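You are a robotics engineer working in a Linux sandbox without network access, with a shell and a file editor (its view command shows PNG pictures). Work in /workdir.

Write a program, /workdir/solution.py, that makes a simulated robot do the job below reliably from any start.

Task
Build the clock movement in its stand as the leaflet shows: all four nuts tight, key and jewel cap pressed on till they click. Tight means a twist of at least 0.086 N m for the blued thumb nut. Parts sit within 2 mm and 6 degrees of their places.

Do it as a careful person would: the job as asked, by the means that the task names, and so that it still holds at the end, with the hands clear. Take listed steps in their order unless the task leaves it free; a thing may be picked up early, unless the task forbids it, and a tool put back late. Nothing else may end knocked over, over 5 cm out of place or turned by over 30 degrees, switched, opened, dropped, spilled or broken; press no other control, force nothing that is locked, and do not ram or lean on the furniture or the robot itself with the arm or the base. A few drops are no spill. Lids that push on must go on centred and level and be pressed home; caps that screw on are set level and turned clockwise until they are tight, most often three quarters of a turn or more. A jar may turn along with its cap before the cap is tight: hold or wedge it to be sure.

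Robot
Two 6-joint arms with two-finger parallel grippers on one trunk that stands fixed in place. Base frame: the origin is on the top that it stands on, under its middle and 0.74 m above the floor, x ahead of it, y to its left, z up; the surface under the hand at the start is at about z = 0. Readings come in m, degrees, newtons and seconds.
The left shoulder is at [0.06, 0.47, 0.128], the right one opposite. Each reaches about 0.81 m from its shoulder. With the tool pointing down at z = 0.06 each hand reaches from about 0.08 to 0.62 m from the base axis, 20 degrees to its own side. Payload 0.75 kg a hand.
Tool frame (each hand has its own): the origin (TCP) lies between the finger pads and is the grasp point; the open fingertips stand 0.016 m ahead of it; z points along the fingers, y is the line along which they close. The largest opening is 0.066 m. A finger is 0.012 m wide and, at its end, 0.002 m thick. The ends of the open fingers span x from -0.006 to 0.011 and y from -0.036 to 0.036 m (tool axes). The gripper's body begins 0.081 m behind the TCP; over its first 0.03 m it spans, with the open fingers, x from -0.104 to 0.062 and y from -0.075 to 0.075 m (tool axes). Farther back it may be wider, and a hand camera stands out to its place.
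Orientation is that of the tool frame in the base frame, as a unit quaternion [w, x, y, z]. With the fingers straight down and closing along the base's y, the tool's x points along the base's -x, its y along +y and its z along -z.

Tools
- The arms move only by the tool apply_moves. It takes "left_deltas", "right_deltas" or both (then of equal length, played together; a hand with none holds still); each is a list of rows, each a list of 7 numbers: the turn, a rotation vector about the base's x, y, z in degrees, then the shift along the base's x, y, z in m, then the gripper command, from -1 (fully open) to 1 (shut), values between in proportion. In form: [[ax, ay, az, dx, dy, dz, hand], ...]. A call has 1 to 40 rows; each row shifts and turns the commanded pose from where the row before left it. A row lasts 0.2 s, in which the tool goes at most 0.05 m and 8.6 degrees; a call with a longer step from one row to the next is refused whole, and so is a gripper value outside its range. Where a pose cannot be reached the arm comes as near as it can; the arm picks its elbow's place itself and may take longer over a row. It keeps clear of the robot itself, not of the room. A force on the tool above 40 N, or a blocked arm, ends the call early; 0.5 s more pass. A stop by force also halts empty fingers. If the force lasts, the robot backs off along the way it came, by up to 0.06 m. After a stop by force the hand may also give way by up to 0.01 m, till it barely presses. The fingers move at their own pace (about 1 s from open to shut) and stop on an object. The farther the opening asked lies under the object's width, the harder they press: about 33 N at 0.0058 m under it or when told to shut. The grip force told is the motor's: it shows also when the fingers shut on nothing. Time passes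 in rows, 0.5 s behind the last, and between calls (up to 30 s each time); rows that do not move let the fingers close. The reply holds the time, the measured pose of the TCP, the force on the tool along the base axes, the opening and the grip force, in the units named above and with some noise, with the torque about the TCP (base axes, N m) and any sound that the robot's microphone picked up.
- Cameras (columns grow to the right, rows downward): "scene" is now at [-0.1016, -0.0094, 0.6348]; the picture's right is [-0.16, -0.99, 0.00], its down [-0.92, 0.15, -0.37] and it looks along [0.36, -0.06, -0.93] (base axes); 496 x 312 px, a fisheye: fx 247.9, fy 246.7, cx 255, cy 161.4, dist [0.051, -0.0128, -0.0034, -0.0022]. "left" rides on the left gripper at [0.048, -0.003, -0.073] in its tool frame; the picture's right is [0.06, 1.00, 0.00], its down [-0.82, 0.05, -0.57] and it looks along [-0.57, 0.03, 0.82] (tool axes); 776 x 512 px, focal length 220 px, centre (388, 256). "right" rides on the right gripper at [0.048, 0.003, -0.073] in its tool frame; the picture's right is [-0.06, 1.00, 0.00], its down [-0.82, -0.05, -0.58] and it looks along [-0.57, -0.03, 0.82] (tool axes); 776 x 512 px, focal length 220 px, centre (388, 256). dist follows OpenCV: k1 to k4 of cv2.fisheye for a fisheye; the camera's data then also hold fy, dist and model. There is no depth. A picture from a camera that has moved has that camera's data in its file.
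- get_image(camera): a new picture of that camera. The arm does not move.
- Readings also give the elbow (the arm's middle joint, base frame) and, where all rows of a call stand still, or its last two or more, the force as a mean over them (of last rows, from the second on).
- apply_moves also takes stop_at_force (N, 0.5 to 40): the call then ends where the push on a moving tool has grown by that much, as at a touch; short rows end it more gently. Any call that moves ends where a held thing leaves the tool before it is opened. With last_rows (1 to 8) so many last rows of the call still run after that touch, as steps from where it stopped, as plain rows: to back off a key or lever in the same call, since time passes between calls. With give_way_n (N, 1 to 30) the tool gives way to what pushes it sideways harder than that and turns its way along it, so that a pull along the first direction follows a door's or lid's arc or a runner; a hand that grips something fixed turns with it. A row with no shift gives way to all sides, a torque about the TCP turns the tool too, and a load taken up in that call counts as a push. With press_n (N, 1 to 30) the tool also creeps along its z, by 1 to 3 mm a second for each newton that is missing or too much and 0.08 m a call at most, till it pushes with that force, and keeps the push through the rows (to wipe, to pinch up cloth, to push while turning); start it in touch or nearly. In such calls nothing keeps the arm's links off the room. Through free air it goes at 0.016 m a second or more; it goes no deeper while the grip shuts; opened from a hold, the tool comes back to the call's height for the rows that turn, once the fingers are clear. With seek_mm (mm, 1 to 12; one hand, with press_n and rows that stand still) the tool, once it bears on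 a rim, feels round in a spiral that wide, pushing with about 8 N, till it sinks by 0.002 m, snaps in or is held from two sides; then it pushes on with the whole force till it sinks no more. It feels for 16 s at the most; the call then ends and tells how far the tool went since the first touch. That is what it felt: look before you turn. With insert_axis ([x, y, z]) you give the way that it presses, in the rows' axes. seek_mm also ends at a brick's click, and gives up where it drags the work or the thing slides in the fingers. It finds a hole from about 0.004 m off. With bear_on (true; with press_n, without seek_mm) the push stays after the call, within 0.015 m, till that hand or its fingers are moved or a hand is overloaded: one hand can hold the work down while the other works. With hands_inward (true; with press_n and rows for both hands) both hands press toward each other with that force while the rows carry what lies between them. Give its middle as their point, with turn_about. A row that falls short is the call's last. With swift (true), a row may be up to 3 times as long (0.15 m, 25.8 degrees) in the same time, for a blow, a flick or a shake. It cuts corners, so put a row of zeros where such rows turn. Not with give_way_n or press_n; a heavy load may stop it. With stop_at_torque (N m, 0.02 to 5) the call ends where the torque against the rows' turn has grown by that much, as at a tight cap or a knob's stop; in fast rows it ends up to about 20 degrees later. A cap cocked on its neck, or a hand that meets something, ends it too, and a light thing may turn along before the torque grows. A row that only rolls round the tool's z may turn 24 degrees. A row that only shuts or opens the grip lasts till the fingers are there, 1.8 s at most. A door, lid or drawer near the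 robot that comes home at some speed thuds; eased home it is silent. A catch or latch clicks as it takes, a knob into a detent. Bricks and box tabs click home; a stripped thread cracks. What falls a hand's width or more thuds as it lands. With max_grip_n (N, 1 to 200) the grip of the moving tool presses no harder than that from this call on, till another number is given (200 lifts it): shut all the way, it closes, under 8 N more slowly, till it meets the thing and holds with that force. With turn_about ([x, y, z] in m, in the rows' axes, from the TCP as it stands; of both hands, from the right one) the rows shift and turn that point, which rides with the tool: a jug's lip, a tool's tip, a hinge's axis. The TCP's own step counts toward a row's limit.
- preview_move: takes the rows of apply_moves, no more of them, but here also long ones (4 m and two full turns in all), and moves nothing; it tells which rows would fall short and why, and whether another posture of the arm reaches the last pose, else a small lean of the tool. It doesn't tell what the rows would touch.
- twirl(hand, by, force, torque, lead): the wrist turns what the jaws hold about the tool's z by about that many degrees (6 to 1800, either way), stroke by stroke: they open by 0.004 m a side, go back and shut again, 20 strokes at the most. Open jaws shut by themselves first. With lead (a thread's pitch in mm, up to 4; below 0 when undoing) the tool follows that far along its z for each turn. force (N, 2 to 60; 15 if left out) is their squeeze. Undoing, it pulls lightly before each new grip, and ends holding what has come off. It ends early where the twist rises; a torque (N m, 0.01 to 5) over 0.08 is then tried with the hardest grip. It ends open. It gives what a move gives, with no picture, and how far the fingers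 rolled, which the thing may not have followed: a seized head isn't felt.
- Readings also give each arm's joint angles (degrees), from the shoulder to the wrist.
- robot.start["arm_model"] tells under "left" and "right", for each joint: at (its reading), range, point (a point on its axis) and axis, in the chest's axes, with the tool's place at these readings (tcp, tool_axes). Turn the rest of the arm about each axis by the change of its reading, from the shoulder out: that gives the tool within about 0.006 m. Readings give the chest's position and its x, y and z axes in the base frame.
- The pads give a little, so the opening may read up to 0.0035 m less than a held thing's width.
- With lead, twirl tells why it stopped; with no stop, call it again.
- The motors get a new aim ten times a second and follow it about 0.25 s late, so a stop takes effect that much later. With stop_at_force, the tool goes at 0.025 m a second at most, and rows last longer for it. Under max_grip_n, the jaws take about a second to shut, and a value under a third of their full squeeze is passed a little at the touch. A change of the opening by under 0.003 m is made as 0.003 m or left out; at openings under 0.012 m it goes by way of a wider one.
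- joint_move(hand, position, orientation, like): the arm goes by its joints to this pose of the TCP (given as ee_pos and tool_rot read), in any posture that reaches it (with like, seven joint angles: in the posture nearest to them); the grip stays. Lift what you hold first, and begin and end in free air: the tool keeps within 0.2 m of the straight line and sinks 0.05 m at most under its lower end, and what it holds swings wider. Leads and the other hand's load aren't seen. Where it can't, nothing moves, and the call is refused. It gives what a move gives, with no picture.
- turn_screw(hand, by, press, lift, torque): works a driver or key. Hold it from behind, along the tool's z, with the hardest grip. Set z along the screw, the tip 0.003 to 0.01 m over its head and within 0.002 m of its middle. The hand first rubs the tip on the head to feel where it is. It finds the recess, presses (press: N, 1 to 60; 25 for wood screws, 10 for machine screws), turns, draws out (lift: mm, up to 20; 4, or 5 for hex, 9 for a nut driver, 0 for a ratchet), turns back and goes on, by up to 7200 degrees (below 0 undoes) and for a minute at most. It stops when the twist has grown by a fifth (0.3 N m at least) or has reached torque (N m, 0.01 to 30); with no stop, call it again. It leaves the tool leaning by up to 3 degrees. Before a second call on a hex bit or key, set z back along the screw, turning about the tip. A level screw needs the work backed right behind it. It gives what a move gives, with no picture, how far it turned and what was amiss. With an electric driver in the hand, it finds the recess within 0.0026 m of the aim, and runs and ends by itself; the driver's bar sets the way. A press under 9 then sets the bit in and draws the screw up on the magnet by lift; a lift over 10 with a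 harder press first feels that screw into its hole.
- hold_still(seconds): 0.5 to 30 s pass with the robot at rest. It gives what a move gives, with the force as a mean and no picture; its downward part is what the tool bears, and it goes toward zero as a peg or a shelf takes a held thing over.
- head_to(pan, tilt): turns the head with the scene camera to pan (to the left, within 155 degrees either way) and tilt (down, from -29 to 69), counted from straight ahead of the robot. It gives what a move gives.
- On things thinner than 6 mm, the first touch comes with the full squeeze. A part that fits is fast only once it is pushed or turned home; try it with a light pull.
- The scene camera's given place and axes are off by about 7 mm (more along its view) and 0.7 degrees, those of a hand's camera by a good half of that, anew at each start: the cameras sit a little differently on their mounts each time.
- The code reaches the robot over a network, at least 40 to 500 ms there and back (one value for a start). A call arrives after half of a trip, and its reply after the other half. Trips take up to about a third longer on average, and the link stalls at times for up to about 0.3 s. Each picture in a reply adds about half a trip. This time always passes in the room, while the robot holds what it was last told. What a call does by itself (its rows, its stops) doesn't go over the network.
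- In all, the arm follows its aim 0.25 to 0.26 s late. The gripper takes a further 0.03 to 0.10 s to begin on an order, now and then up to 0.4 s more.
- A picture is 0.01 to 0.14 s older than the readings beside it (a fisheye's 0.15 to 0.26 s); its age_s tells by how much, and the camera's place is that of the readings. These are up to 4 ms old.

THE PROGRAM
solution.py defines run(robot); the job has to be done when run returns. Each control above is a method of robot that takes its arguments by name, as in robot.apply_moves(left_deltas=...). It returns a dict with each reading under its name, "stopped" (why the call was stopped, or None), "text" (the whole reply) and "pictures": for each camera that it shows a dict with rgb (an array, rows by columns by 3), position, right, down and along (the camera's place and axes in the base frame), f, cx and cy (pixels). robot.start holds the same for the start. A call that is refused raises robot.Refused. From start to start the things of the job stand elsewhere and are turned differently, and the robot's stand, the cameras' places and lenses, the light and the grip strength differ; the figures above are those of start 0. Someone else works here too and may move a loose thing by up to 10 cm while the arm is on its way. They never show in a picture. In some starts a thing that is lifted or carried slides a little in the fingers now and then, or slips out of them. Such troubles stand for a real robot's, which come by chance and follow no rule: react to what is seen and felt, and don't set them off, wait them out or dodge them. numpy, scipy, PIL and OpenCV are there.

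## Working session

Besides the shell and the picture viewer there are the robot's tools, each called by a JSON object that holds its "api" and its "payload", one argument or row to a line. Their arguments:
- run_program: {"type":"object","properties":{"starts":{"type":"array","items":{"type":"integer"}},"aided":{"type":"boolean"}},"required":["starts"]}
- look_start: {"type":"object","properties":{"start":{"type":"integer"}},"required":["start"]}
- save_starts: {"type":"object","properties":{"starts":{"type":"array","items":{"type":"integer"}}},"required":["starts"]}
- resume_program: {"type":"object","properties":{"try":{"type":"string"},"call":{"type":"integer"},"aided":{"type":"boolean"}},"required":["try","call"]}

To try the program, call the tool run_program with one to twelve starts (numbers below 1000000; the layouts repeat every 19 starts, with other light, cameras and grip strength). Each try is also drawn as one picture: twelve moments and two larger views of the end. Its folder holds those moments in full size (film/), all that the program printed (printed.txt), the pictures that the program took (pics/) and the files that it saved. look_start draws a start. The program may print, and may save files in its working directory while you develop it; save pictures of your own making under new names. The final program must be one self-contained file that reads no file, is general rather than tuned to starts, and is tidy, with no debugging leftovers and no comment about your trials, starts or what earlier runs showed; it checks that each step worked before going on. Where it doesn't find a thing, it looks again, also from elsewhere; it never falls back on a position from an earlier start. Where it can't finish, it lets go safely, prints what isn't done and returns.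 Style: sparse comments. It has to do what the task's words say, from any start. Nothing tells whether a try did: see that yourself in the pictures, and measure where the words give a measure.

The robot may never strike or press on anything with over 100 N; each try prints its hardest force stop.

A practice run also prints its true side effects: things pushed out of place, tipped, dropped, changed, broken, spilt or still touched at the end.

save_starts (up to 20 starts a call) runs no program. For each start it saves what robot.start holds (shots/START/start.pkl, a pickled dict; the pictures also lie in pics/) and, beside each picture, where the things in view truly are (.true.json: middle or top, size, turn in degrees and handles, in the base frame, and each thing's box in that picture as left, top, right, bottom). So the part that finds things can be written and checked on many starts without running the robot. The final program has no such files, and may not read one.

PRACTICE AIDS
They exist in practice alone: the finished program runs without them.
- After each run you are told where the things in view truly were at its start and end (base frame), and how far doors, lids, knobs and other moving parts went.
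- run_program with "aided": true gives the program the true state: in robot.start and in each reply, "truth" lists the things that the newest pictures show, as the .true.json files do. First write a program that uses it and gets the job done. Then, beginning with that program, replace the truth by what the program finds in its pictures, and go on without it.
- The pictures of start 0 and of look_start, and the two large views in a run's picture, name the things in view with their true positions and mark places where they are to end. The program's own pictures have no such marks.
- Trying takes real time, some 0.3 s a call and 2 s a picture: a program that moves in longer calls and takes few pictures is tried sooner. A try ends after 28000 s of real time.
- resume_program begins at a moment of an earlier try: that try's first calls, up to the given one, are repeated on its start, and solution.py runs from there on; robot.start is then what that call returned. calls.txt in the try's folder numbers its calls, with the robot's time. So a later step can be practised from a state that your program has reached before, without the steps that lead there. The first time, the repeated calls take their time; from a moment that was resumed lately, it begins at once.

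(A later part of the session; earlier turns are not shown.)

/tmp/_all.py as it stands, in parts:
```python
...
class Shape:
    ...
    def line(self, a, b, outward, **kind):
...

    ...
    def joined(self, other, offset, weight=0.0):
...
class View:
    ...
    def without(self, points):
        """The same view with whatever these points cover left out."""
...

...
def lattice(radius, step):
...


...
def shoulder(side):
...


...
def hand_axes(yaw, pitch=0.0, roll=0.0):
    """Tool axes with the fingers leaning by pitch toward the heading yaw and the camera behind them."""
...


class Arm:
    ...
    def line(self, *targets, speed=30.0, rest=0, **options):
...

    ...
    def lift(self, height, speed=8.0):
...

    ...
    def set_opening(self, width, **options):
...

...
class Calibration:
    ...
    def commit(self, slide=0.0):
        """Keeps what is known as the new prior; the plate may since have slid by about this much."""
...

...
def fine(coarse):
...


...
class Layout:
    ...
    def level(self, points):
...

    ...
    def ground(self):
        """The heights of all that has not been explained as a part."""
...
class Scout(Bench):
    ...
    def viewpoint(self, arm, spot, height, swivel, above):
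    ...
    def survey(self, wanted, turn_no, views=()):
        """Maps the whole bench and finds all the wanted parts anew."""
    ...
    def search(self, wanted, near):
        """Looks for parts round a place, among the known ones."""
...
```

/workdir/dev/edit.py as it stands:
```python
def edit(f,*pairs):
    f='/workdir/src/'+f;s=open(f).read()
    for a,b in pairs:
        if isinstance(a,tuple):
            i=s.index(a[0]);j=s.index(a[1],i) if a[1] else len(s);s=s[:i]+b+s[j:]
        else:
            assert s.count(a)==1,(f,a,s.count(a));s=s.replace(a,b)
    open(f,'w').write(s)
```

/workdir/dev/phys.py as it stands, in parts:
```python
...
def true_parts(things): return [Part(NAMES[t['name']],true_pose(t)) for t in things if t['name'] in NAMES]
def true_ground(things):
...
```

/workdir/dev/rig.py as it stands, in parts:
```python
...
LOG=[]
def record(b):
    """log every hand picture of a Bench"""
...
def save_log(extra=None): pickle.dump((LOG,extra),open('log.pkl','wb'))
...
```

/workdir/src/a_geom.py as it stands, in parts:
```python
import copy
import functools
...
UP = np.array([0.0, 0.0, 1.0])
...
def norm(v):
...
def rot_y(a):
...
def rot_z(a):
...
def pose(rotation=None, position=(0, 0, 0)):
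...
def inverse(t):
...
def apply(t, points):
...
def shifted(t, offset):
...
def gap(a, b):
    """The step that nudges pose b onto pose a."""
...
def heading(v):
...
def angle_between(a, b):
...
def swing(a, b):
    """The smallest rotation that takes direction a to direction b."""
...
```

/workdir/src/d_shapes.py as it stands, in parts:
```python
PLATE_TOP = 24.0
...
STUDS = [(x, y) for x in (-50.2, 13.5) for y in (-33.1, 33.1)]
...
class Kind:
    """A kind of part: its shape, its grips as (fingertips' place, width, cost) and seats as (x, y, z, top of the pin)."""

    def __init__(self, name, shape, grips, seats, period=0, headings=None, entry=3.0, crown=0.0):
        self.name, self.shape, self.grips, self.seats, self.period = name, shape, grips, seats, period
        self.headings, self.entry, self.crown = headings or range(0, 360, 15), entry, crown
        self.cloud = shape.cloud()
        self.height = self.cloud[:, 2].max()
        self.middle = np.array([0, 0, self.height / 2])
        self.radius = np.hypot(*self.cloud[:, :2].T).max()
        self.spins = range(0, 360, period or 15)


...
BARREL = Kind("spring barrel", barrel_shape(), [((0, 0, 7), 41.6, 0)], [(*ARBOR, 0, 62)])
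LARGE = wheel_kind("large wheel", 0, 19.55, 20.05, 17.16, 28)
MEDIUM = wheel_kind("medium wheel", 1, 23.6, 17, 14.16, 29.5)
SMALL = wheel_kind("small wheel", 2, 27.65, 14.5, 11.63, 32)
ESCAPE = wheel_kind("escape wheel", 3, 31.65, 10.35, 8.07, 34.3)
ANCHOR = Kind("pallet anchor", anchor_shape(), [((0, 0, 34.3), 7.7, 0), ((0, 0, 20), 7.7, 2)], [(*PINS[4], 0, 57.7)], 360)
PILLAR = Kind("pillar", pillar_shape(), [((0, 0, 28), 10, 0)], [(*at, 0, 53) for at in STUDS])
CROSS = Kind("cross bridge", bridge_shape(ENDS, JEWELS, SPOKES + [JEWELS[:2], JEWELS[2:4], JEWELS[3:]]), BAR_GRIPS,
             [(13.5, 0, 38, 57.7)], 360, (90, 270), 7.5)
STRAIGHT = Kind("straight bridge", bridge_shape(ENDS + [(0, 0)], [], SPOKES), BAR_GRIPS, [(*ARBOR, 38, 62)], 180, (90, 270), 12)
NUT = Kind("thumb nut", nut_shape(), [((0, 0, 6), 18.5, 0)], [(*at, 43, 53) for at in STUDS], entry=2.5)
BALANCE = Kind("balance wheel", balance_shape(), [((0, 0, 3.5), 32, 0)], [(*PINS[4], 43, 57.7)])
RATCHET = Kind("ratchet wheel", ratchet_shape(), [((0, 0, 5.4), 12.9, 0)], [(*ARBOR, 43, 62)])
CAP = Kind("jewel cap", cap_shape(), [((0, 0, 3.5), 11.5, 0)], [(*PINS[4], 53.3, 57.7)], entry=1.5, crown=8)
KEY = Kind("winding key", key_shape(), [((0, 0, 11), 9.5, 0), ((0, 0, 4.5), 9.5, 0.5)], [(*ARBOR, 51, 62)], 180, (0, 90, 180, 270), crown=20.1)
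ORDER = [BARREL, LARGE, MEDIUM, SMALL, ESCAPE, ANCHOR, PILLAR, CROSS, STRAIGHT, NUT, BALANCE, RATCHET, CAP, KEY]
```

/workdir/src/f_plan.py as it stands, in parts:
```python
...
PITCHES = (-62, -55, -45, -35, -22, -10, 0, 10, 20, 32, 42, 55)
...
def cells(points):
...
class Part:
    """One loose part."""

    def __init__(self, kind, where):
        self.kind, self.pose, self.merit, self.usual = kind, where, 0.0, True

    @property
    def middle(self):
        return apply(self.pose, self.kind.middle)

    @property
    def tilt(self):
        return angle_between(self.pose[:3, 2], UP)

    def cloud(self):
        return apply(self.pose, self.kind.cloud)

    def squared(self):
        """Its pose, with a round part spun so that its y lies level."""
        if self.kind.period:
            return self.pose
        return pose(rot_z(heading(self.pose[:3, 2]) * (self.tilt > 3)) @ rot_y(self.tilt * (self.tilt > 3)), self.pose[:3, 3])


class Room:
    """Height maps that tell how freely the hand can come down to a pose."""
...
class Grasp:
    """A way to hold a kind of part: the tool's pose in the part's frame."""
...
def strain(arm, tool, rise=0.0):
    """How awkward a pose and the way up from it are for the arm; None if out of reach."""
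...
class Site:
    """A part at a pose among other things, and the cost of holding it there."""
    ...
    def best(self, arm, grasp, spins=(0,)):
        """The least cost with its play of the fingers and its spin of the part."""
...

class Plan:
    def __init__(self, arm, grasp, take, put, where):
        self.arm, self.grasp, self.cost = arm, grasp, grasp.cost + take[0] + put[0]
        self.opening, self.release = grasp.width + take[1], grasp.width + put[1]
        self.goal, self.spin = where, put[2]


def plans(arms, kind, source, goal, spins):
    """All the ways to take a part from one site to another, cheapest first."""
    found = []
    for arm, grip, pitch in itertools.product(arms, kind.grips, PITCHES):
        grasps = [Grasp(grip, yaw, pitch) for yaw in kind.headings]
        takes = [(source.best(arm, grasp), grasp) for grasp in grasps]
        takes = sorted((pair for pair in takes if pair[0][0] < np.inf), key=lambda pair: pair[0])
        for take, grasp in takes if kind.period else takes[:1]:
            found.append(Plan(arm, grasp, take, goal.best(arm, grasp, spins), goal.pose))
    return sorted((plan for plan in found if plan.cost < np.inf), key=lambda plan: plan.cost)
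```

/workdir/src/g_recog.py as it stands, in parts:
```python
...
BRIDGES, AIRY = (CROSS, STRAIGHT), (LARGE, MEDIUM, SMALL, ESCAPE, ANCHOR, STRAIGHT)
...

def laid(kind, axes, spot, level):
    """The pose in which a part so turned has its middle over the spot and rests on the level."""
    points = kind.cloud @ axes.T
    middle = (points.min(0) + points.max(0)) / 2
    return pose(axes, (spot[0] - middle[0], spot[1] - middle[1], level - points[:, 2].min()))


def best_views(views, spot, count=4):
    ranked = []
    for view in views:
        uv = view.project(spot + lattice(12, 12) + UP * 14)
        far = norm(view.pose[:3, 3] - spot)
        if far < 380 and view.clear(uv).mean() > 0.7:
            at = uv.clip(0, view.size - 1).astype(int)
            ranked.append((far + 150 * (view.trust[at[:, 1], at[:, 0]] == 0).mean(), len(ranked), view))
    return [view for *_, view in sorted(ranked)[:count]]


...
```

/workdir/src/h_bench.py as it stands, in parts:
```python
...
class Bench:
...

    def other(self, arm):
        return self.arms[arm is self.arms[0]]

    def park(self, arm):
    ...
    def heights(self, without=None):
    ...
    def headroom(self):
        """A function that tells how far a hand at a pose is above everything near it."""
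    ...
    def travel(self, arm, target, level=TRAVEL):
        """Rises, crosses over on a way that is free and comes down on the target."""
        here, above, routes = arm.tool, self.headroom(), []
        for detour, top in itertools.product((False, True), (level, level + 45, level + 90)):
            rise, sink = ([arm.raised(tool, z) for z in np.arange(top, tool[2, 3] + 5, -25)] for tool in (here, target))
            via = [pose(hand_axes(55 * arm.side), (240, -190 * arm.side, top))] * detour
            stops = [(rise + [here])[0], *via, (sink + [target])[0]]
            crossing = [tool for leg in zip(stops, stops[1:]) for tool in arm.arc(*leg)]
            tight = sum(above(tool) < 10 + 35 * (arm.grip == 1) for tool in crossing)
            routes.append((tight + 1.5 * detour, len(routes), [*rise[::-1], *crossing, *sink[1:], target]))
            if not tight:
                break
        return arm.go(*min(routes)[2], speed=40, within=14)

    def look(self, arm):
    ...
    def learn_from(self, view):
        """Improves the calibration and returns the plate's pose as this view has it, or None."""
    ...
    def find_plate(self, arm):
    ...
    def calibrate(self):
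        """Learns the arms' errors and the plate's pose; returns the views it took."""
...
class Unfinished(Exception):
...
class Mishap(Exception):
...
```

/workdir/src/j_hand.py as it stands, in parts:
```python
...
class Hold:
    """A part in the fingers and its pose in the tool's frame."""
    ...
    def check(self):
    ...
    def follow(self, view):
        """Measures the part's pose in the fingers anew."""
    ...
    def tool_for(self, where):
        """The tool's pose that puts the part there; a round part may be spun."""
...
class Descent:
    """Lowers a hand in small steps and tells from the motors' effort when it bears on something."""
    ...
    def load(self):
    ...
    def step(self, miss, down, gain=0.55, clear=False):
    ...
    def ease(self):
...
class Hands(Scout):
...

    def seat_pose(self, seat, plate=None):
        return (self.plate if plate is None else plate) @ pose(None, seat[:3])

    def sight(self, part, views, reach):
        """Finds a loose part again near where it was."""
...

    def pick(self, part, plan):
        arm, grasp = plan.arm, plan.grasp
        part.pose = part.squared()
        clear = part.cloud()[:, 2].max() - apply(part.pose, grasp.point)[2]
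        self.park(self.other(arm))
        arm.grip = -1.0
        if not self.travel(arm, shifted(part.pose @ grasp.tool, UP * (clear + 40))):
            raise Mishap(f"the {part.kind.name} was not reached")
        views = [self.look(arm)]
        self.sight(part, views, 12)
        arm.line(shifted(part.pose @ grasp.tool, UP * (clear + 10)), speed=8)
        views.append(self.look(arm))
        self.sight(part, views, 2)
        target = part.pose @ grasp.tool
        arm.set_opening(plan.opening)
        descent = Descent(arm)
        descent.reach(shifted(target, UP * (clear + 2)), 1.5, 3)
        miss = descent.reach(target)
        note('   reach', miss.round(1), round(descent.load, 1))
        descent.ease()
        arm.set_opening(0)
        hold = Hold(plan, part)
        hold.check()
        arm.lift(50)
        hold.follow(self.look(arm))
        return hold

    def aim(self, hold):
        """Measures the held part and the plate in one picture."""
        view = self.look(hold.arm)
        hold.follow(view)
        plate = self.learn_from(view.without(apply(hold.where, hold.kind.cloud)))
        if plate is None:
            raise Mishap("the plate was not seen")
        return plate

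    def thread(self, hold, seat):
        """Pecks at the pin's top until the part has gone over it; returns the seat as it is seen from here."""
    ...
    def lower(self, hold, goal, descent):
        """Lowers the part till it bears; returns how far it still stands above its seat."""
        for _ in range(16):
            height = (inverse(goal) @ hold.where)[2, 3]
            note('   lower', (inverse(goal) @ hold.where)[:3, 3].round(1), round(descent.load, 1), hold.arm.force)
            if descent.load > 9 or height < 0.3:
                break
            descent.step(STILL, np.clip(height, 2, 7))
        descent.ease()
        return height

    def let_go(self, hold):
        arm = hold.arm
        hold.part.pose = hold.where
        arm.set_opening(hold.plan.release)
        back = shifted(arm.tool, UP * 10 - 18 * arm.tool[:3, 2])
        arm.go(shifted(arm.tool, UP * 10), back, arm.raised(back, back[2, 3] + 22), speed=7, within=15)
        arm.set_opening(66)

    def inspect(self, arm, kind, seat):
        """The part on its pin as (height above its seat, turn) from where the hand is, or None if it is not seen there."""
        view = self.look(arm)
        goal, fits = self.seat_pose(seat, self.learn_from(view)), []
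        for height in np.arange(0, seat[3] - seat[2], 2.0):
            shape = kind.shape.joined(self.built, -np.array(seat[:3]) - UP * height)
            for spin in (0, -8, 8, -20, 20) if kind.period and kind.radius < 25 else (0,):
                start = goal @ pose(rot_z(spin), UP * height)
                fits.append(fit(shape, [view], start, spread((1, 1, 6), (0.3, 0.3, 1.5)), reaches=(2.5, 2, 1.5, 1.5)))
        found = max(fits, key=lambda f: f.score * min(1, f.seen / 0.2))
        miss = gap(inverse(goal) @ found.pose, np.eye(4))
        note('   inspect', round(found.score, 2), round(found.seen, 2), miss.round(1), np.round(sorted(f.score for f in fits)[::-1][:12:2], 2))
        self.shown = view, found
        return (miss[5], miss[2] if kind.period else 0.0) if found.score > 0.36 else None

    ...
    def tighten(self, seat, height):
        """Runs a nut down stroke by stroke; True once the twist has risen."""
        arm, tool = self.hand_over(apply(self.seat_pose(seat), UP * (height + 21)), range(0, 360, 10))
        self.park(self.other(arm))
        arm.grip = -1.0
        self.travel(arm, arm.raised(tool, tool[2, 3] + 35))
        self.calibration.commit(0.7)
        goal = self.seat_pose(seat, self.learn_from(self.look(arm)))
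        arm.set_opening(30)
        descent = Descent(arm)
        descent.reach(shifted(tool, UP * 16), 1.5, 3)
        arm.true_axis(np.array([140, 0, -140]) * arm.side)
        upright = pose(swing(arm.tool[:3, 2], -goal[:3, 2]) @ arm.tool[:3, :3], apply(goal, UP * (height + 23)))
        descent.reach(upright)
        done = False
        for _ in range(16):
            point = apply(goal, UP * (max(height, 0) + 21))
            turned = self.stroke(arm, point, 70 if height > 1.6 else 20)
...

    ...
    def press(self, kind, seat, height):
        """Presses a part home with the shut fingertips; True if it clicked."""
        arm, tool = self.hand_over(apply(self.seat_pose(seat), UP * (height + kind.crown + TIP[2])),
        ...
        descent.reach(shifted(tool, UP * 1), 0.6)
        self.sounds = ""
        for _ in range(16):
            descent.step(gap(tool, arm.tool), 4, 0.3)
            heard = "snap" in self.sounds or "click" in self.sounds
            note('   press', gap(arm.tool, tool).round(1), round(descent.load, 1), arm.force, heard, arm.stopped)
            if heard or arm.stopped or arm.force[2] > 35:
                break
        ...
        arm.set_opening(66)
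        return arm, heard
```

```bash
cd /workdir/dev; python - <<'E'
from edit import edit
edit('d_shapes.py',
('''    """A kind of part: its shape, its grips as (fingertips' place, width, cost) and seats as (x, y, z, top of the pin)."""''',
'''    """A kind of part. Grips are (fingertips' place, width, cost), seats are (x, y, z, top of the pin)."""'''),
("[(*at, 0, 53) for at in STUDS])","[(*at, 0, 53) for at in STUDS])"),
("ORDER = [",'''UNDERSIDE_GRIPS = {BARREL: [((0, 0, 7), 46.8, 0)], ANCHOR: [((0, 0, 12), 7.7, 0)], NUT: [((0, 0, 8), 18.5, 0)],
                   CROSS: [((0, y, 3.3), 9.7, 0) for y in (-17, 17)], BALANCE: [((0, 0, 6.5), 32, 0)],
                   RATCHET: [((0, 0, 4.5), 29, 0)], CAP: [((0, 0, 4.5), 11.5, 0)],
                   **{wheel: [((0, 0, 8), 8.8, 0)] for wheel in (LARGE, MEDIUM, SMALL, ESCAPE)}}
REVERSIBLE = (PILLAR, STRAIGHT)
ORDER = ['''),
)
edit('f_plan.py',
('''        """Its pose, with a round part spun so that its y lies level."""
''','''        """Its pose, with a round part spun so that its y lies level and a reversible one counted as right way up."""
        if self.kind in REVERSIBLE and self.tilt > 90:
            return Part(self.kind, self.pose @ pose(rot_y(180), 2 * self.kind.middle)).squared()
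'''),
(("class Plan:",None),'''class Plan:
    def __init__(self, arm, grasp, take, put, where):
        self.arm, self.grasp, self.cost = arm, grasp, grasp.cost + take[0] + put[0]
        self.opening, self.release = grasp.width + take[1], grasp.width + put[1]
        self.goal, self.spin = where, put[2]


def takes(arms, kind, source, grips, pitches):
    """The grasps that suit a site; of a round part, only the best heading for each grip and pitch."""
    for arm, grip, pitch in itertools.product(arms, grips, pitches):
        grasps = [Grasp(grip, yaw, pitch) for yaw in kind.headings]
        options = sorted(((source.best(arm, grasp), grasp) for grasp in grasps), key=lambda option: option[0])
        for take, grasp in options if kind.period else options[:1]:
            if take[0] < np.inf:
                yield arm, grasp, take


def plans(options, goal, spins):
    """The ways to bring a part to a site with one of these takes, cheapest first."""
    found = [Plan(arm, grasp, take, goal.best(arm, grasp, spins), goal.pose) for arm, grasp, take in options]
    return sorted((plan for plan in found if plan.cost < np.inf), key=lambda plan: plan.cost)


def laid(kind, axes, spot, level):
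    """The pose in which a part so turned has its middle over the spot and rests on the level."""
    points = kind.cloud @ axes.T
    middle = (points.min(0) + points.max(0)) / 2
    return pose(axes, (spot[0] - middle[0], spot[1] - middle[1], level - points[:, 2].min()))


def righting_plans(options, kind, room, spot):
    """The ways to let a part go over a spot as nearly upright as the hand can lean, best first."""
    found = []
    for (arm, grasp, take), yaw, lean in itertools.product(options, (-45, 0, 45), range(-60, 71, 10)):
        axes = hand_axes(heading(spot - shoulder(arm.side)) + yaw, lean) @ grasp.tool[:3, :3].T
        for drop in (0, 8, 16, 24):
            where = laid(kind, axes, spot, drop)
            effort = strain(arm, where @ grasp.tool, 50)
            crowding = effort is not None and room.crowding(where @ grasp.tool, grasp.width + 14)
            if crowding is not None and effort is not None:
                cost = effort + crowding + drop / 8 + angle_between(axes[:, 2], UP) / 3
                found.append(Plan(arm, grasp, (take[0] - grasp.cost, *take[1:]), (cost, 14, 0), where))
                break
    return sorted(found, key=lambda plan: plan.cost)
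'''))
edit('g_recog.py',(("def laid(","def best_views"),""))
edit('j_hand.py',
(("    def pick(self, part, plan):","    def aim(self"),'''    def take_hold(self, part, plan, seat=None):
        """Closes the fingers on a loose part, or on one that is on this seat's pin."""
        arm, grasp = plan.arm, plan.grasp
        part.pose = part.squared()
        clear = max(part.cloud()[:, 2].max(), PLATE_TOP + seat[3] if seat else 0) - apply(part.pose, grasp.point)[2]
        self.park(self.other(arm))
        arm.grip, views = -1.0, []
        if not self.travel(arm, shifted(part.pose @ grasp.tool, UP * (clear + 40))):
            raise Mishap(f"the {part.kind.name} was not reached")
        for reach in (14, 2):
            views.append(self.look(arm))
            if seat:
                part.pose = self.locate_plate(views[-1]) @ inverse(self.plate) @ plan.source
            else:
                self.sight(part, views, reach)
            if reach > 2:
                arm.line(shifted(part.pose @ grasp.tool, UP * (clear + 10)), speed=8)
        target = part.pose @ grasp.tool
        arm.set_opening(plan.opening)
        descent = Descent(arm)
        descent.reach(shifted(target, UP * (clear + 2)), 1.5, 3)
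        miss = descent.reach(target)
        note('   reach', miss.round(1), round(descent.load, 1))
        descent.ease()
        if norm(miss[3:]) > 4:
            raise Mishap(f"the fingers did not get down beside the {part.kind.name}")
        arm.set_opening(0)
        self.hold = Hold(plan, part)
        self.hold.check()
        return self.hold

    def pick(self, part, plan):
        hold = self.take_hold(part, plan)
        self.parts.remove(part)
        hold.arm.lift(50)
        hold.follow(self.look(hold.arm))
        return hold

    def set_down(self, hold, where):
        arm = hold.arm
        if not self.travel(arm, hold.tool_for(shifted(where, UP * 45)), 175):
            hold.check()
            raise Mishap("there was no way to a free place")
        hold.follow(self.look(arm))
        descent = Descent(arm)
        for height in (20, 4, -1):
            descent.reach(hold.tool_for(shifted(where, UP * height)), 1.5, 1.5)
        descent.ease()
        self.let_go(hold)
        self.parts.append(hold.part)

    def locate_plate(self, view):
        plate = self.learn_from(view)
        if plate is None:
            raise Mishap("the plate was not seen")
        return plate

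'''),
('''        plate = self.learn_from(view.without(apply(hold.where, hold.kind.cloud)))
        if plate is None:
            raise Mishap("the plate was not seen")
        return plate
''','''        return self.locate_plate(view.without(apply(hold.where, hold.kind.cloud)))
'''),
("        hold.part.pose = hold.where\n        arm.set_opening(hold.plan.release)","        hold.part.pose, self.hold = hold.where, None\n        arm.set_opening(hold.plan.release)"),
('''    def seat_pose(''','''    hold = None

    def seat_pose('''),
("goal, fits = self.seat_pose(seat, self.learn_from(view)), []","goal, fits = self.seat_pose(seat, self.locate_plate(view)), []"),
("        goal = self.seat_pose(seat, self.learn_from(self.look(arm)))\n        arm.set_opening(30)","        goal = self.seat_pose(seat, self.locate_plate(self.look(arm)))\n        arm.set_opening(30)"),
("        goal = self.seat_pose(seat, self.learn_from(self.look(arm)))\n        arm.set_opening(0)","        goal = self.seat_pose(seat, self.locate_plate(self.look(arm)))\n        arm.set_opening(0)"),
("        self.sounds = \"\"\n        for _ in range(16):","        for _ in range(16):"),
("            heard = \"snap\" in self.sounds or \"click\" in self.sounds\n","            heard = self.clicked\n"),
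("arm.force[2] > 35:","arm.force[2] > 32:"),
("        return arm, heard","        return arm"),
('"""Presses a part home with the shut fingertips; True if it clicked."""','"""Presses a part with the shut fingertips until it clicks."""'),
)
edit('h_bench.py',
("    def other(self, arm):",'''    @property
    def clicked(self):
        return "snap" in self.sounds or "click" in self.sounds

    def other(self, arm):'''))
E
cat > ../src/k_job.py <<'E'
class Job(Hands):
    """The assembly, step by step, with a check after each."""

    def __init__(self, robot):
        super().__init__(robot)
        self.todo = [(kind, seat) for kind in ORDER for seat in kind.seats]
        self.surveys, self.failed = 0, []

    def build(self):
        self.find_all(self.calibrate())
        while self.todo:
            kind, seat = self.todo[0]
            self.install(kind, seat)
            self.works = np.vstack([self.works, kind.cloud + seat[:3]])
            self.built = self.built.joined(kind.shape, seat[:3], 0.5 * (kind in (*BRIDGES, NUT)))
            self.todo.pop(0)

    def find_all(self, views=()):
        self.survey([kind for kind, _ in self.todo], self.surveys, views)
        self.surveys += 1

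    def install(self, kind, seat):
        self.failed, self.sounds = [], ""
        placed, lost = False, None
        for _ in range(12):
            try:
                if not placed:
                    self.ensure_known(kind, lost)
                    lost = None
                    placed = self.bring(kind, seat)
                if placed and self.secure(kind, seat):
                    return
            except Mishap as mishap:
                print(f"Trying again: {mishap}.")
                placed, lost = self.recover(kind, seat, placed)
        raise Unfinished(f"the {kind.name} could not be fitted")

    def ensure_known(self, kind, lost):
        """Looks for a lost part where it was last, and for a missing one all over the bench."""
        if lost is not None:
            self.search([kind], lost)
        for _ in range(3):
            if any(part.kind is kind for part in self.parts):
                return
            self.find_all()
        if not any(part.kind is kind for part in self.parts):
            raise Unfinished(f"the {kind.name} was not found")

    def bring(self, kind, seat):
        """Puts a part on its pin and returns True, or only moves it to where it is better to get at."""
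        part, plan, direct = self.choose(kind, seat)
        note(kind.name, 'at', part.middle.round(), 'tilt', round(part.tilt), plan.arm.name, plan.grasp.yaw, plan.grasp.pitch, 'cost', round(plan.cost, 1), 'direct' if direct else ('RELAY', plan.goal[:3, 3].round(), round(angle_between(plan.goal[:3, 2], UP))))
        self.part, self.arm = part, plan.arm
        self.failed.append((plan.arm, plan.grasp.pitch))
        hold = self.pick(part, plan)
        if direct:
            self.lower(hold, *self.thread(hold, seat))
            self.let_go(hold)
            return True
        self.set_down(hold, plan.goal)
        self.failed.pop()
        if part.tilt > 8:
            self.parts.remove(part)
            self.search([kind], part.middle)
        return False

    def options(self, part, room, underside=False):
        source = Site(part.squared(), room, 60, part.cloud())
        grips, pitches = part.kind.grips, PITCHES
        if underside:
            pitches = [sign * pitch for pitch in range(70, 181, 10) for sign in (1, -1)]
            grips = grips + UNDERSIDE_GRIPS.get(part.kind, [])
        return [(arm, grasp, (take[0] + 3 * self.failed.count((arm, grasp.pitch)), *take[1:]))
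                for arm, grasp, take in takes(self.arms, part.kind, source, grips, pitches)]

    def seat_site(self, kind, seat, room):
        return Site(shifted(self.seat_pose(seat), UP * 2 * bool(kind.crown)), room, 70)

    def choose(self, kind, seat):
        """The part and plan for this seat; the plan may lead to a stop on the way."""
        parts = [part for part in self.parts if part.kind is kind]
        rooms = {part: Room(self.heights(part)) for part in parts}
        options = {part: self.options(part, rooms[part]) for part in parts}
        direct = [(part, plan) for part in parts for plan in plans(options[part], self.seat_site(kind, seat, rooms[part]), kind.spins)[:1]]
        if direct:
            return *min(direct, key=lambda pair: pair[1].cost), True
        for part in sorted(parts, key=lambda part: part.tilt):
            plan = self.relay(part, seat, options[part], rooms[part]) or self.righting(part, options[part], rooms[part])
            if plan:
                return part, plan, False
        raise Unfinished(f"the {kind.name} cannot be got at")

    def free_spots(self, part, near):
        """Places on the bare mat with room for a part and the fingers, the handiest first."""
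        room = cv2.distanceTransform(np.uint8(self.heights(part) < 1), cv2.DIST_L2, 5)
        spots = lattice(330, 20) + [self.plate[0, 3] - 40, self.plate[1, 3] / 2, 0]
        spots = spots[spots[:, 0] > 90]
        space = room[cells(spots)] - part.kind.radius
        cost = np.linalg.norm((spots - near)[:, :2], axis=1) + 8 * np.maximum(55 - space, 0)
        chosen = []
        for spot in spots[np.argsort(cost)][space[np.argsort(cost)] > 18]:
            if all(norm(spot - other) > 50 for other in chosen):
                chosen.append(spot)
        return chosen[:8]

    def relay(self, part, seat, options, room):
        """A plan that stands the part up on a spot from which it can go to its seat."""
        kind, found = part.kind, []
        for spot in self.free_spots(part, np.array([self.plate[0, 3] - 60, 0, 0])) if options else []:
            for yaw in range(0, kind.period, 45) or [0]:
                stop = Part(kind, laid(kind, self.plate[:3, :3] @ rot_z(yaw), spot, 0))
                stop.pose = laid(kind, rot_z(heading(stop.pose[:3, 0])), spot, 0)
                first = plans(options, Site(stop.pose, room, 60), [0] if kind.period else kind.spins)
                second = first and plans(self.options(stop, room), self.seat_site(kind, seat, room), kind.spins)
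                if second:
                    found.append((first[0].cost + second[0].cost, len(found), first[0]))
            if len(found) > 2:
                break
        return min(found)[2] if found else None

    def righting(self, part, options, room):
        options = options + self.options(part, room, underside=True)
        for spot in self.free_spots(part, part.middle)[:3]:
            for plan in righting_plans(options, part.kind, room, spot)[:1]:
                return plan
        return None

    def examine(self, kind, seat):
        """Like inspect, from other sides too if need be."""
        state = self.inspect(self.arm, kind, seat)
        for swivel in (0, 50, -50):
            if state is None:
                state = self.inspect(self.face_plate(self.seat_pose(seat)[:3, 3], swivel), kind, seat)
        return state

    def face_plate(self, point, swivel):
        above = self.headroom()
        for arm in sorted(self.arms, key=lambda arm: arm.side * point[1]):
            tool = self.viewpoint(arm, point, 150, swivel, above)
            if tool is not None:
                self.park(self.other(arm))
                self.travel(arm, tool)
                self.arm = arm
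                break
        return self.arm

    def secure(self, kind, seat):
        """Checks the part on its pin and does what it still needs; True once it is home."""
        tight = False
        for _ in range(5):
            state = self.examine(kind, seat)
            if state is None:
                raise Mishap(f"the {kind.name} is not on its pin")
            height, askew = state
            if kind is NUT and not (tight and height < 1.2):
                self.arm, tight = self.tighten(seat, height)
            elif kind.crown and not self.clicked:
                self.arm = self.press(kind, seat, height)
            elif height > 1.3 or abs(askew) > 2.5:
                self.adjust(kind, seat, height, askew)
            else:
                return True
        if height < 2 and abs(askew) < 5.5 and (tight or kind is not NUT):
            return True
        raise Unfinished(f"the {kind.name} does not go home")

    def adjust(self, kind, seat, height, askew):
        """Takes hold of a part on its pin again, turns it true and works it down."""
        part, room = Part(kind, self.seat_pose(seat) @ pose(rot_z(askew), UP * height)), Room(self.heights())
        found = plans(self.options(part, room), self.seat_site(kind, seat, room), [0])
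        if not found:
            raise Unfinished(f"the {kind.name} cannot be set right")
        plan = found[0]
        plan.source, self.arm = part.squared(), plan.arm
        hold = self.take_hold(part, plan, seat)
        arm, descent, turned = plan.arm, Descent(plan.arm), plan.arm.tool
        pivot = part.pose[:3, 3]
        for angle in (-askew,) if height < 1.3 else (5, -5, -askew):
            turned_to = pose(rot_z(angle), pivot - rot_z(angle) @ pivot) @ turned
            for _ in range(3):
                descent.step(gap(turned_to, arm.tool), 0.6 * height * (arm.force[2] < 15), 0.8)
        note('   adjust', round(height, 1), round(askew, 1), gap(arm.tool, turned).round(1))
        self.let_go(hold)

    def recover(self, kind, seat, placed):
        """Frees the hand and takes stock: whether the part is on its pin, and else where it was lost."""
        arm, hold, part = self.arm, self.hold, self.part
        if hold and arm.width > hold.plan.grasp.width - 4.5 and not placed:
            arm.lift(40)
            self.put_aside(hold)
            lost = None
        else:
            self.hold = None
            arm.set_opening(min(arm.width + 14, 66))
            arm.lift(55)
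            arm.set_opening(66)
            lost = part.middle
            if part in self.parts:
                self.parts.remove(part)
        if lost is None or inside_stand(self.plate, lost, 40):
            self.calibration.commit(3)
            if self.learn_from(self.look(self.face_plate(self.plate[:3, 3], 0))) is None:
                self.calibration.commit(40)
                self.find_plate(self.arm)
                self.calibration.commit()
            if lost is not None and self.examine(kind, seat):
                return True, None
        return False, lost

    def put_aside(self, hold):
        room, arm, grasp = Room(self.heights()), hold.arm, hold.plan.grasp
        for spot in self.free_spots(hold.part, arm.tool[:3, 3]):
            for plan in righting_plans([(arm, grasp, (0, 0))], hold.kind, room, spot)[:1]:
                hold.plan = plan
                upright = angle_between(plan.goal[:3, 2], UP) < 8
                goal = laid(hold.kind, swing(plan.goal[:3, 2], UP) @ plan.goal[:3, :3], spot, 0) if upright else plan.goal
                return self.set_down(hold, goal)
        raise Unfinished("there is no free place")

    def withdraw(self):
        """Leaves nothing in the fingers and takes the hands away."""
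        if self.hold and self.hold.arm.width > self.hold.plan.grasp.width - 4.5:
            with contextlib.suppress(Mishap, Unfinished):
                self.put_aside(self.hold)
        for arm in self.arms:
            arm.set_opening(min(arm.width + 14, 66))
            self.park(arm)


def inside_stand(plate, point, margin):
    return (np.abs(apply(inverse(plate), point)[:2]) < np.array([88, 50]) + margin).all()


def run(robot):
    job = Job(robot)
    try:
        job.build()
        print("The movement is built.")
    except (Unfinished, Mishap, robot.Refused) as problem:
        print(f"Stopped: {problem}. Not done: {', '.join(kind.name for kind, _ in job.todo)}.")
    job.withdraw()
E
cd ..; sed -i 's/^import copy$/import contextlib\nimport copy/' src/a_geom.py
cat > dev/full.py <<'E'
from phys import *
import load,traceback
def run(robot):
    t=time.time();out=open('notes.txt','w');J=[]
    def note(*w):
        print(f'[{round(time.time()-t)}s {len(LOG)}p]',*w,file=out,flush=True)
    load.note=note
    realprint=print
    def tell(*w): realprint(*w);note('PRINT',*w)
    load.print=tell
    init=Job.__init__
    def patched(s,r): init(s,r);record(s);J.append(s)
    Job.__init__=patched
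    try: load.run(robot)
    except Exception: note(traceback.format_exc());realprint(traceback.format_exc()[-600:])
    finally:
        j=J[0];pickle.dump((j.calibration.held,j.ground.astype(np.float16)),open('state.pkl','wb'))
        save_log(robot.start.get('truth'));realprint('real',round(time.time()-t),'s',len(LOG),'pics')
E
cat > solution.py <<'E'
import sys;sys.path.insert(0,'/workdir/dev')
from full import run
E
python -c "
import sys;sys.path.insert(0,'dev')
from full import *
"
```

```text
(no output)
```

```bash
cd /workdir; cat > dev/offline.py <<'E'
from data import *
class FakeRobot:
    def __init__(s): s.start=pickle.load(open('/workdir/shots/0/start.pkl','rb'))
def all_things(n):
    import json
    T={}
    for c in('scene','left','right'):
        d=json.load(open(f'/workdir/shots/{n}/pics/000_{c}.true.json'))
        for x in d if isinstance(d,list) else d['things']: T[(x['name'],*np.round(np.array(x['centre'])*100))]=x
    return list(T.values())
def fake_job(things):
    j=Job(FakeRobot());p=[t for t in things if t['name']=='pillar plate'][0]
    j.calibration.plate=pose(rot_z(p['yaw']),(p['centre'][0]*1000,p['centre'][1]*1000,24))
    H=true_ground(things);H[fine(FIXED)>0]=0;H[H==150]=0;H[H==600]=0;j.ground=np.maximum(H,fine(FIXED));j.parts=true_parts(things);return j
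def advance(j,kind,seat):
    j.works=np.vstack([j.works,kind.cloud+seat[:3]])
E
cat > /tmp/p1.py <<'E'
import sys;sys.path.insert(0,'/workdir/dev')
from offline import *
for n in map(int,sys.argv[1:]):
    j=fake_job(all_things(n));t=time.time();out=[]
    for kind,seat in j.todo:
        if any(p.kind is kind for p in j.parts):
          for _ in range(3):
            try: part,plan,direct=j.choose(kind,seat)
            except Unfinished as e: out.append('FAIL '+kind.name+str([p.middle.round() for p in j.parts if p.kind is kind]));j.parts.remove([p for p in j.parts if p.kind is kind][0]);break
            if direct:
                if plan.cost>6: out.append(f'{kind.name} {plan.cost:.0f} p{plan.grasp.pitch}')
                j.parts.remove(part);break
            out.append(f'relay {kind.name} {plan.cost:.0f} t{angle_between(plan.goal[:3,2],UP):.0f}');part.pose=plan.goal
        advance(j,kind,seat)
    print(n,j.plate[:2,3].round(),round(time.time()-t),'s',out,flush=True)
E
(OMP_NUM_THREADS=1 timeout 570 python /tmp/p1.py 0 1 2 3 4 5 6 7 8 9 > /tmp/o1 2>&1 &  OMP_NUM_THREADS=1 timeout 570 python /tmp/p1.py 10 11 12 13 14 15 16 17 18 > /tmp/o2 2>&1; wait); cat /tmp/o1 /tmp/o2
```

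```text
Traceback (most recent call last):
  File "/tmp/p1.py", line 4, in <module>
    j=fake_job(all_things(n));t=time.time();out=[]
  File "/workdir/dev/offline.py", line 12, in fake_job
    j=Job(FakeRobot());p=[t for t in things if t['name']=='pillar plate'][0]
                         ~~~~~~~~~~~~~~~~~~~~~~~~~~~~~~~~~~~~~~~~~~~~~~~~^^^
IndexError: list index out of range
Traceback (most recent call last):
  File "/tmp/p1.py", line 4, in <module>
    j=fake_job(all_things(n));t=time.time();out=[]
  File "/workdir/dev/offline.py", line 12, in fake_job
    j=Job(FakeRobot());p=[t for t in things if t['name']=='pillar plate'][0]
                         ~~~~~~~~~~~~~~~~~~~~~~~~~~~~~~~~~~~~~~~~~~~~~~~~^^^
IndexError: list index out of range
```

```bash
cd /workdir; python - <<'E'
import sys;sys.path.insert(0,'/workdir/dev')
from offline import *
for n in range(19):
    T=all_things(n);print(n,sum(t['name'] in NAMES for t in T),[t['name'] for t in T if t['name'] not in NAMES and any(k in t['name'] for k in ('plate','stand','leaflet','board','rest'))])
E
```

```text
0 16 []
1 16 []
2 16 []
3 16 []
4 16 []
5 16 []
6 16 []
7 16 []
8 16 []
9 16 []
10 16 []
11 16 []
12 15 ['pillar plate']
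13 16 []
14 16 []
15 16 []
16 16 []
17 16 []
18 16 []
```

```bash
cd /workdir; ls; wc -l src/*.py dev/*.py; cat solution.py
```

```text
dev
pics
runs
shots
show.py
solution.py
src
start0
v
   104 src/a_geom.py
   283 src/b_vision.py
   190 src/c_arm.py
   164 src/d_shapes.py
   129 src/e_calib.py
   175 src/f_plan.py
   170 src/g_map.py
   125 src/g_recog.py
   168 src/h_bench.py
    80 src/i_scout.py
   320 src/j_hand.py
   241 src/k_job.py
    17 dev/a1.py
    19 dev/a2.py
    12 dev/a3.py
    33 dev/a4.py
    18 dev/a5.py
    16 dev/a6.py
    38 dev/c1.py
    34 dev/c2.py
    36 dev/c3.py
    93 dev/c4.py
    15 dev/data.py
     8 dev/edit.py
    40 dev/ex.py
    62 dev/exp010.py
    18 dev/full.py
    28 dev/kin.py
    52 dev/load.py
    16 dev/offline.py
    14 dev/old.py
    59 dev/phys.py
    27 dev/plot.py
    48 dev/rig.py
    23 dev/t1.py
  2875 total
import sys;sys.path.insert(0,'/workdir/dev')
from full import run
```

```bash
cd /workdir; cat src/k_job.py
```

```text
class Job(Hands):
    """The assembly, step by step, with a check after each."""

    def __init__(self, robot):
        super().__init__(robot)
        self.todo = [(kind, seat) for kind in ORDER for seat in kind.seats]
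        self.surveys, self.failed = 0, []

    def build(self):
        self.find_all(self.calibrate())
        while self.todo:
            kind, seat = self.todo[0]
            self.install(kind, seat)
            self.works = np.vstack([self.works, kind.cloud + seat[:3]])
            self.built = self.built.joined(kind.shape, seat[:3], 0.5 * (kind in (*BRIDGES, NUT)))
            self.todo.pop(0)

    def find_all(self, views=()):
        self.survey([kind for kind, _ in self.todo], self.surveys, views)
        self.surveys += 1

    def install(self, kind, seat):
        self.failed, self.sounds = [], ""
        placed, lost = False, None
        for _ in range(12):
            try:
                if not placed:
                    self.ensure_known(kind, lost)
                    lost = None
                    placed = self.bring(kind, seat)
                if placed and self.secure(kind, seat):
                    return
            except Mishap as mishap:
                print(f"Trying again: {mishap}.")
                placed, lost = self.recover(kind, seat, placed)
        raise Unfinished(f"the {kind.name} could not be fitted")

    def ensure_known(self, kind, lost):
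        """Looks for a lost part where it was last, and for a missing one all over the bench."""
        if lost is not None:
            self.search([kind], lost)
        for _ in range(3):
            if any(part.kind is kind for part in self.parts):
                return
            self.find_all()
        if not any(part.kind is kind for part in self.parts):
            raise Unfinished(f"the {kind.name} was not found")

    def bring(self, kind, seat):
        """Puts a part on its pin and returns True, or only moves it to where it is better to get at."""
        part, plan, direct = self.choose(kind, seat)
        note(kind.name, 'at', part.middle.round(), 'tilt', round(part.tilt), plan.arm.name, plan.grasp.yaw, plan.grasp.pitch, 'cost', round(plan.cost, 1), 'direct' if direct else ('RELAY', plan.goal[:3, 3].round(), round(angle_between(plan.goal[:3, 2], UP))))
        self.part, self.arm = part, plan.arm
        self.failed.append((plan.arm, plan.grasp.pitch))
        hold = self.pick(part, plan)
        if direct:
            self.lower(hold, *self.thread(hold, seat))
            self.let_go(hold)
            return True
        self.set_down(hold, plan.goal)
        self.failed.pop()
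        if part.tilt > 8:
            self.parts.remove(part)
            self.search([kind], part.middle)
        return False

    def options(self, part, room, underside=False):
        source = Site(part.squared(), room, 60, part.cloud())
        grips, pitches = part.kind.grips, PITCHES
        if underside:
            pitches = [sign * pitch for pitch in range(70, 181, 10) for sign in (1, -1)]
            grips = grips + UNDERSIDE_GRIPS.get(part.kind, [])
        return [(arm, grasp, (take[0] + 3 * self.failed.count((arm, grasp.pitch)), *take[1:]))
                for arm, grasp, take in takes(self.arms, part.kind, source, grips, pitches)]

    def seat_site(self, kind, seat, room):
        return Site(shifted(self.seat_pose(seat), UP * 2 * bool(kind.crown)), room, 70)

    def choose(self, kind, seat):
        """The part and plan for this seat; the plan may lead to a stop on the way."""
        parts = [part for part in self.parts if part.kind is kind]
        rooms = {part: Room(self.heights(part)) for part in parts}
        options = {part: self.options(part, rooms[part]) for part in parts}
        direct = [(part, plan) for part in parts for plan in plans(options[part], self.seat_site(kind, seat, rooms[part]), kind.spins)[:1]]
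        if direct:
            return *min(direct, key=lambda pair: pair[1].cost), True
        for part in sorted(parts, key=lambda part: part.tilt):
            plan = self.relay(part, seat, options[part], rooms[part]) or self.righting(part, options[part], rooms[part])
            if plan:
                return part, plan, False
        raise Unfinished(f"the {kind.name} cannot be got at")

    def free_spots(self, part, near):
        """Places on the bare mat with room for a part and the fingers, the handiest first."""
        room = cv2.distanceTransform(np.uint8(self.heights(part) < 1), cv2.DIST_L2, 5)
        spots = lattice(330, 20) + [self.plate[0, 3] - 40, self.plate[1, 3] / 2, 0]
        spots = spots[spots[:, 0] > 90]
        space = room[cells(spots)] - part.kind.radius
        cost = np.linalg.norm((spots - near)[:, :2], axis=1) + 8 * np.maximum(55 - space, 0)
        chosen = []
        for spot in spots[np.argsort(cost)][space[np.argsort(cost)] > 18]:
            if all(norm(spot - other) > 50 for other in chosen):
                chosen.append(spot)
        return chosen[:8]

    def relay(self, part, seat, options, room):
        """A plan that stands the part up on a spot from which it can go to its seat."""
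        kind, found = part.kind, []
        for spot in self.free_spots(part, np.array([self.plate[0, 3] - 60, 0, 0])) if options else []:
            for yaw in range(0, kind.period, 45) or [0]:
                stop = Part(kind, laid(kind, self.plate[:3, :3] @ rot_z(yaw), spot, 0))
                stop.pose = laid(kind, rot_z(heading(stop.pose[:3, 0])), spot, 0)
                first = plans(options, Site(stop.pose, room, 60), [0] if kind.period else kind.spins)
                second = first and plans(self.options(stop, room), self.seat_site(kind, seat, room), kind.spins)
                if second:
                    found.append((first[0].cost + second[0].cost, len(found), first[0]))
            if len(found) > 2:
                break
        return min(found)[2] if found else None

    def righting(self, part, options, room):
        options = options + self.options(part, room, underside=True)
        for spot in self.free_spots(part, part.middle)[:3]:
            for plan in righting_plans(options, part.kind, room, spot)[:1]:
                return plan
        return None

    def examine(self, kind, seat):
        """Like inspect, from other sides too if need be."""
        state = self.inspect(self.arm, kind, seat)
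        for swivel in (0, 50, -50):
            if state is None:
                state = self.inspect(self.face_plate(self.seat_pose(seat)[:3, 3], swivel), kind, seat)
        return state

    def face_plate(self, point, swivel):
        above = self.headroom()
        for arm in sorted(self.arms, key=lambda arm: arm.side * point[1]):
            tool = self.viewpoint(arm, point, 150, swivel, above)
            if tool is not None:
                self.park(self.other(arm))
                self.travel(arm, tool)
                self.arm = arm
                break
        return self.arm

    def secure(self, kind, seat):
        """Checks the part on its pin and does what it still needs; True once it is home."""
        tight = False
        for _ in range(5):
            state = self.examine(kind, seat)
            if state is None:
                raise Mishap(f"the {kind.name} is not on its pin")
            height, askew = state
            if kind is NUT and not (tight and height < 1.2):
                self.arm, tight = self.tighten(seat, height)
            elif kind.crown and not self.clicked:
                self.arm = self.press(kind, seat, height)
            elif height > 1.3 or abs(askew) > 2.5:
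                self.adjust(kind, seat, height, askew)
            else:
                return True
        if height < 2 and abs(askew) < 5.5 and (tight or kind is not NUT):
            return True
        raise Unfinished(f"the {kind.name} does not go home")

    def adjust(self, kind, seat, height, askew):
        """Takes hold of a part on its pin again, turns it true and works it down."""
        part, room = Part(kind, self.seat_pose(seat) @ pose(rot_z(askew), UP * height)), Room(self.heights())
        found = plans(self.options(part, room), self.seat_site(kind, seat, room), [0])
        if not found:
            raise Unfinished(f"the {kind.name} cannot be set right")
        plan = found[0]
        plan.source, self.arm = part.squared(), plan.arm
        hold = self.take_hold(part, plan, seat)
        arm, descent, turned = plan.arm, Descent(plan.arm), plan.arm.tool
        pivot = part.pose[:3, 3]
        for angle in (-askew,) if height < 1.3 else (5, -5, -askew):
            turned_to = pose(rot_z(angle), pivot - rot_z(angle) @ pivot) @ turned
            for _ in range(3):
                descent.step(gap(turned_to, arm.tool), 0.6 * height * (arm.force[2] < 15), 0.8)
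        note('   adjust', round(height, 1), round(askew, 1), gap(arm.tool, turned).round(1))
        self.let_go(hold)

    def recover(self, kind, seat, placed):
        """Frees the hand and takes stock: whether the part is on its pin, and else where it was lost."""
        arm, hold, part = self.arm, self.hold, self.part
        if hold and arm.width > hold.plan.grasp.width - 4.5 and not placed:
            arm.lift(40)
            self.put_aside(hold)
            lost = None
        else:
            self.hold = None
            arm.set_opening(min(arm.width + 14, 66))
            arm.lift(55)
            arm.set_opening(66)
            lost = part.middle
            if part in self.parts:
                self.parts.remove(part)
        if lost is None or inside_stand(self.plate, lost, 40):
            self.calibration.commit(3)
            if self.learn_from(self.look(self.face_plate(self.plate[:3, 3], 0))) is None:
                self.calibration.commit(40)
                self.find_plate(self.arm)
                self.calibration.commit()
            if lost is not None and self.examine(kind, seat):
                return True, None
        return False, lost

    def put_aside(self, hold):
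        room, arm, grasp = Room(self.heights()), hold.arm, hold.plan.grasp
        for spot in self.free_spots(hold.part, arm.tool[:3, 3]):
            for plan in righting_plans([(arm, grasp, (0, 0))], hold.kind, room, spot)[:1]:
                hold.plan = plan
                upright = angle_between(plan.goal[:3, 2], UP) < 8
                goal = laid(hold.kind, swing(plan.goal[:3, 2], UP) @ plan.goal[:3, :3], spot, 0) if upright else plan.goal
                return self.set_down(hold, goal)
        raise Unfinished("there is no free place")

    def withdraw(self):
        """Leaves nothing in the fingers and takes the hands away."""
        if self.hold and self.hold.arm.width > self.hold.plan.grasp.width - 4.5:
            with contextlib.suppress(Mishap, Unfinished):
                self.put_aside(self.hold)
        for arm in self.arms:
            arm.set_opening(min(arm.width + 14, 66))
            self.park(arm)


def inside_stand(plate, point, margin):
    return (np.abs(apply(inverse(plate), point)[:2]) < np.array([88, 50]) + margin).all()


def run(robot):
    job = Job(robot)
    try:
        job.build()
        print("The movement is built.")
    except (Unfinished, Mishap, robot.Refused) as problem:
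        print(f"Stopped: {problem}. Not done: {', '.join(kind.name for kind, _ in job.todo)}.")
    job.withdraw()
```

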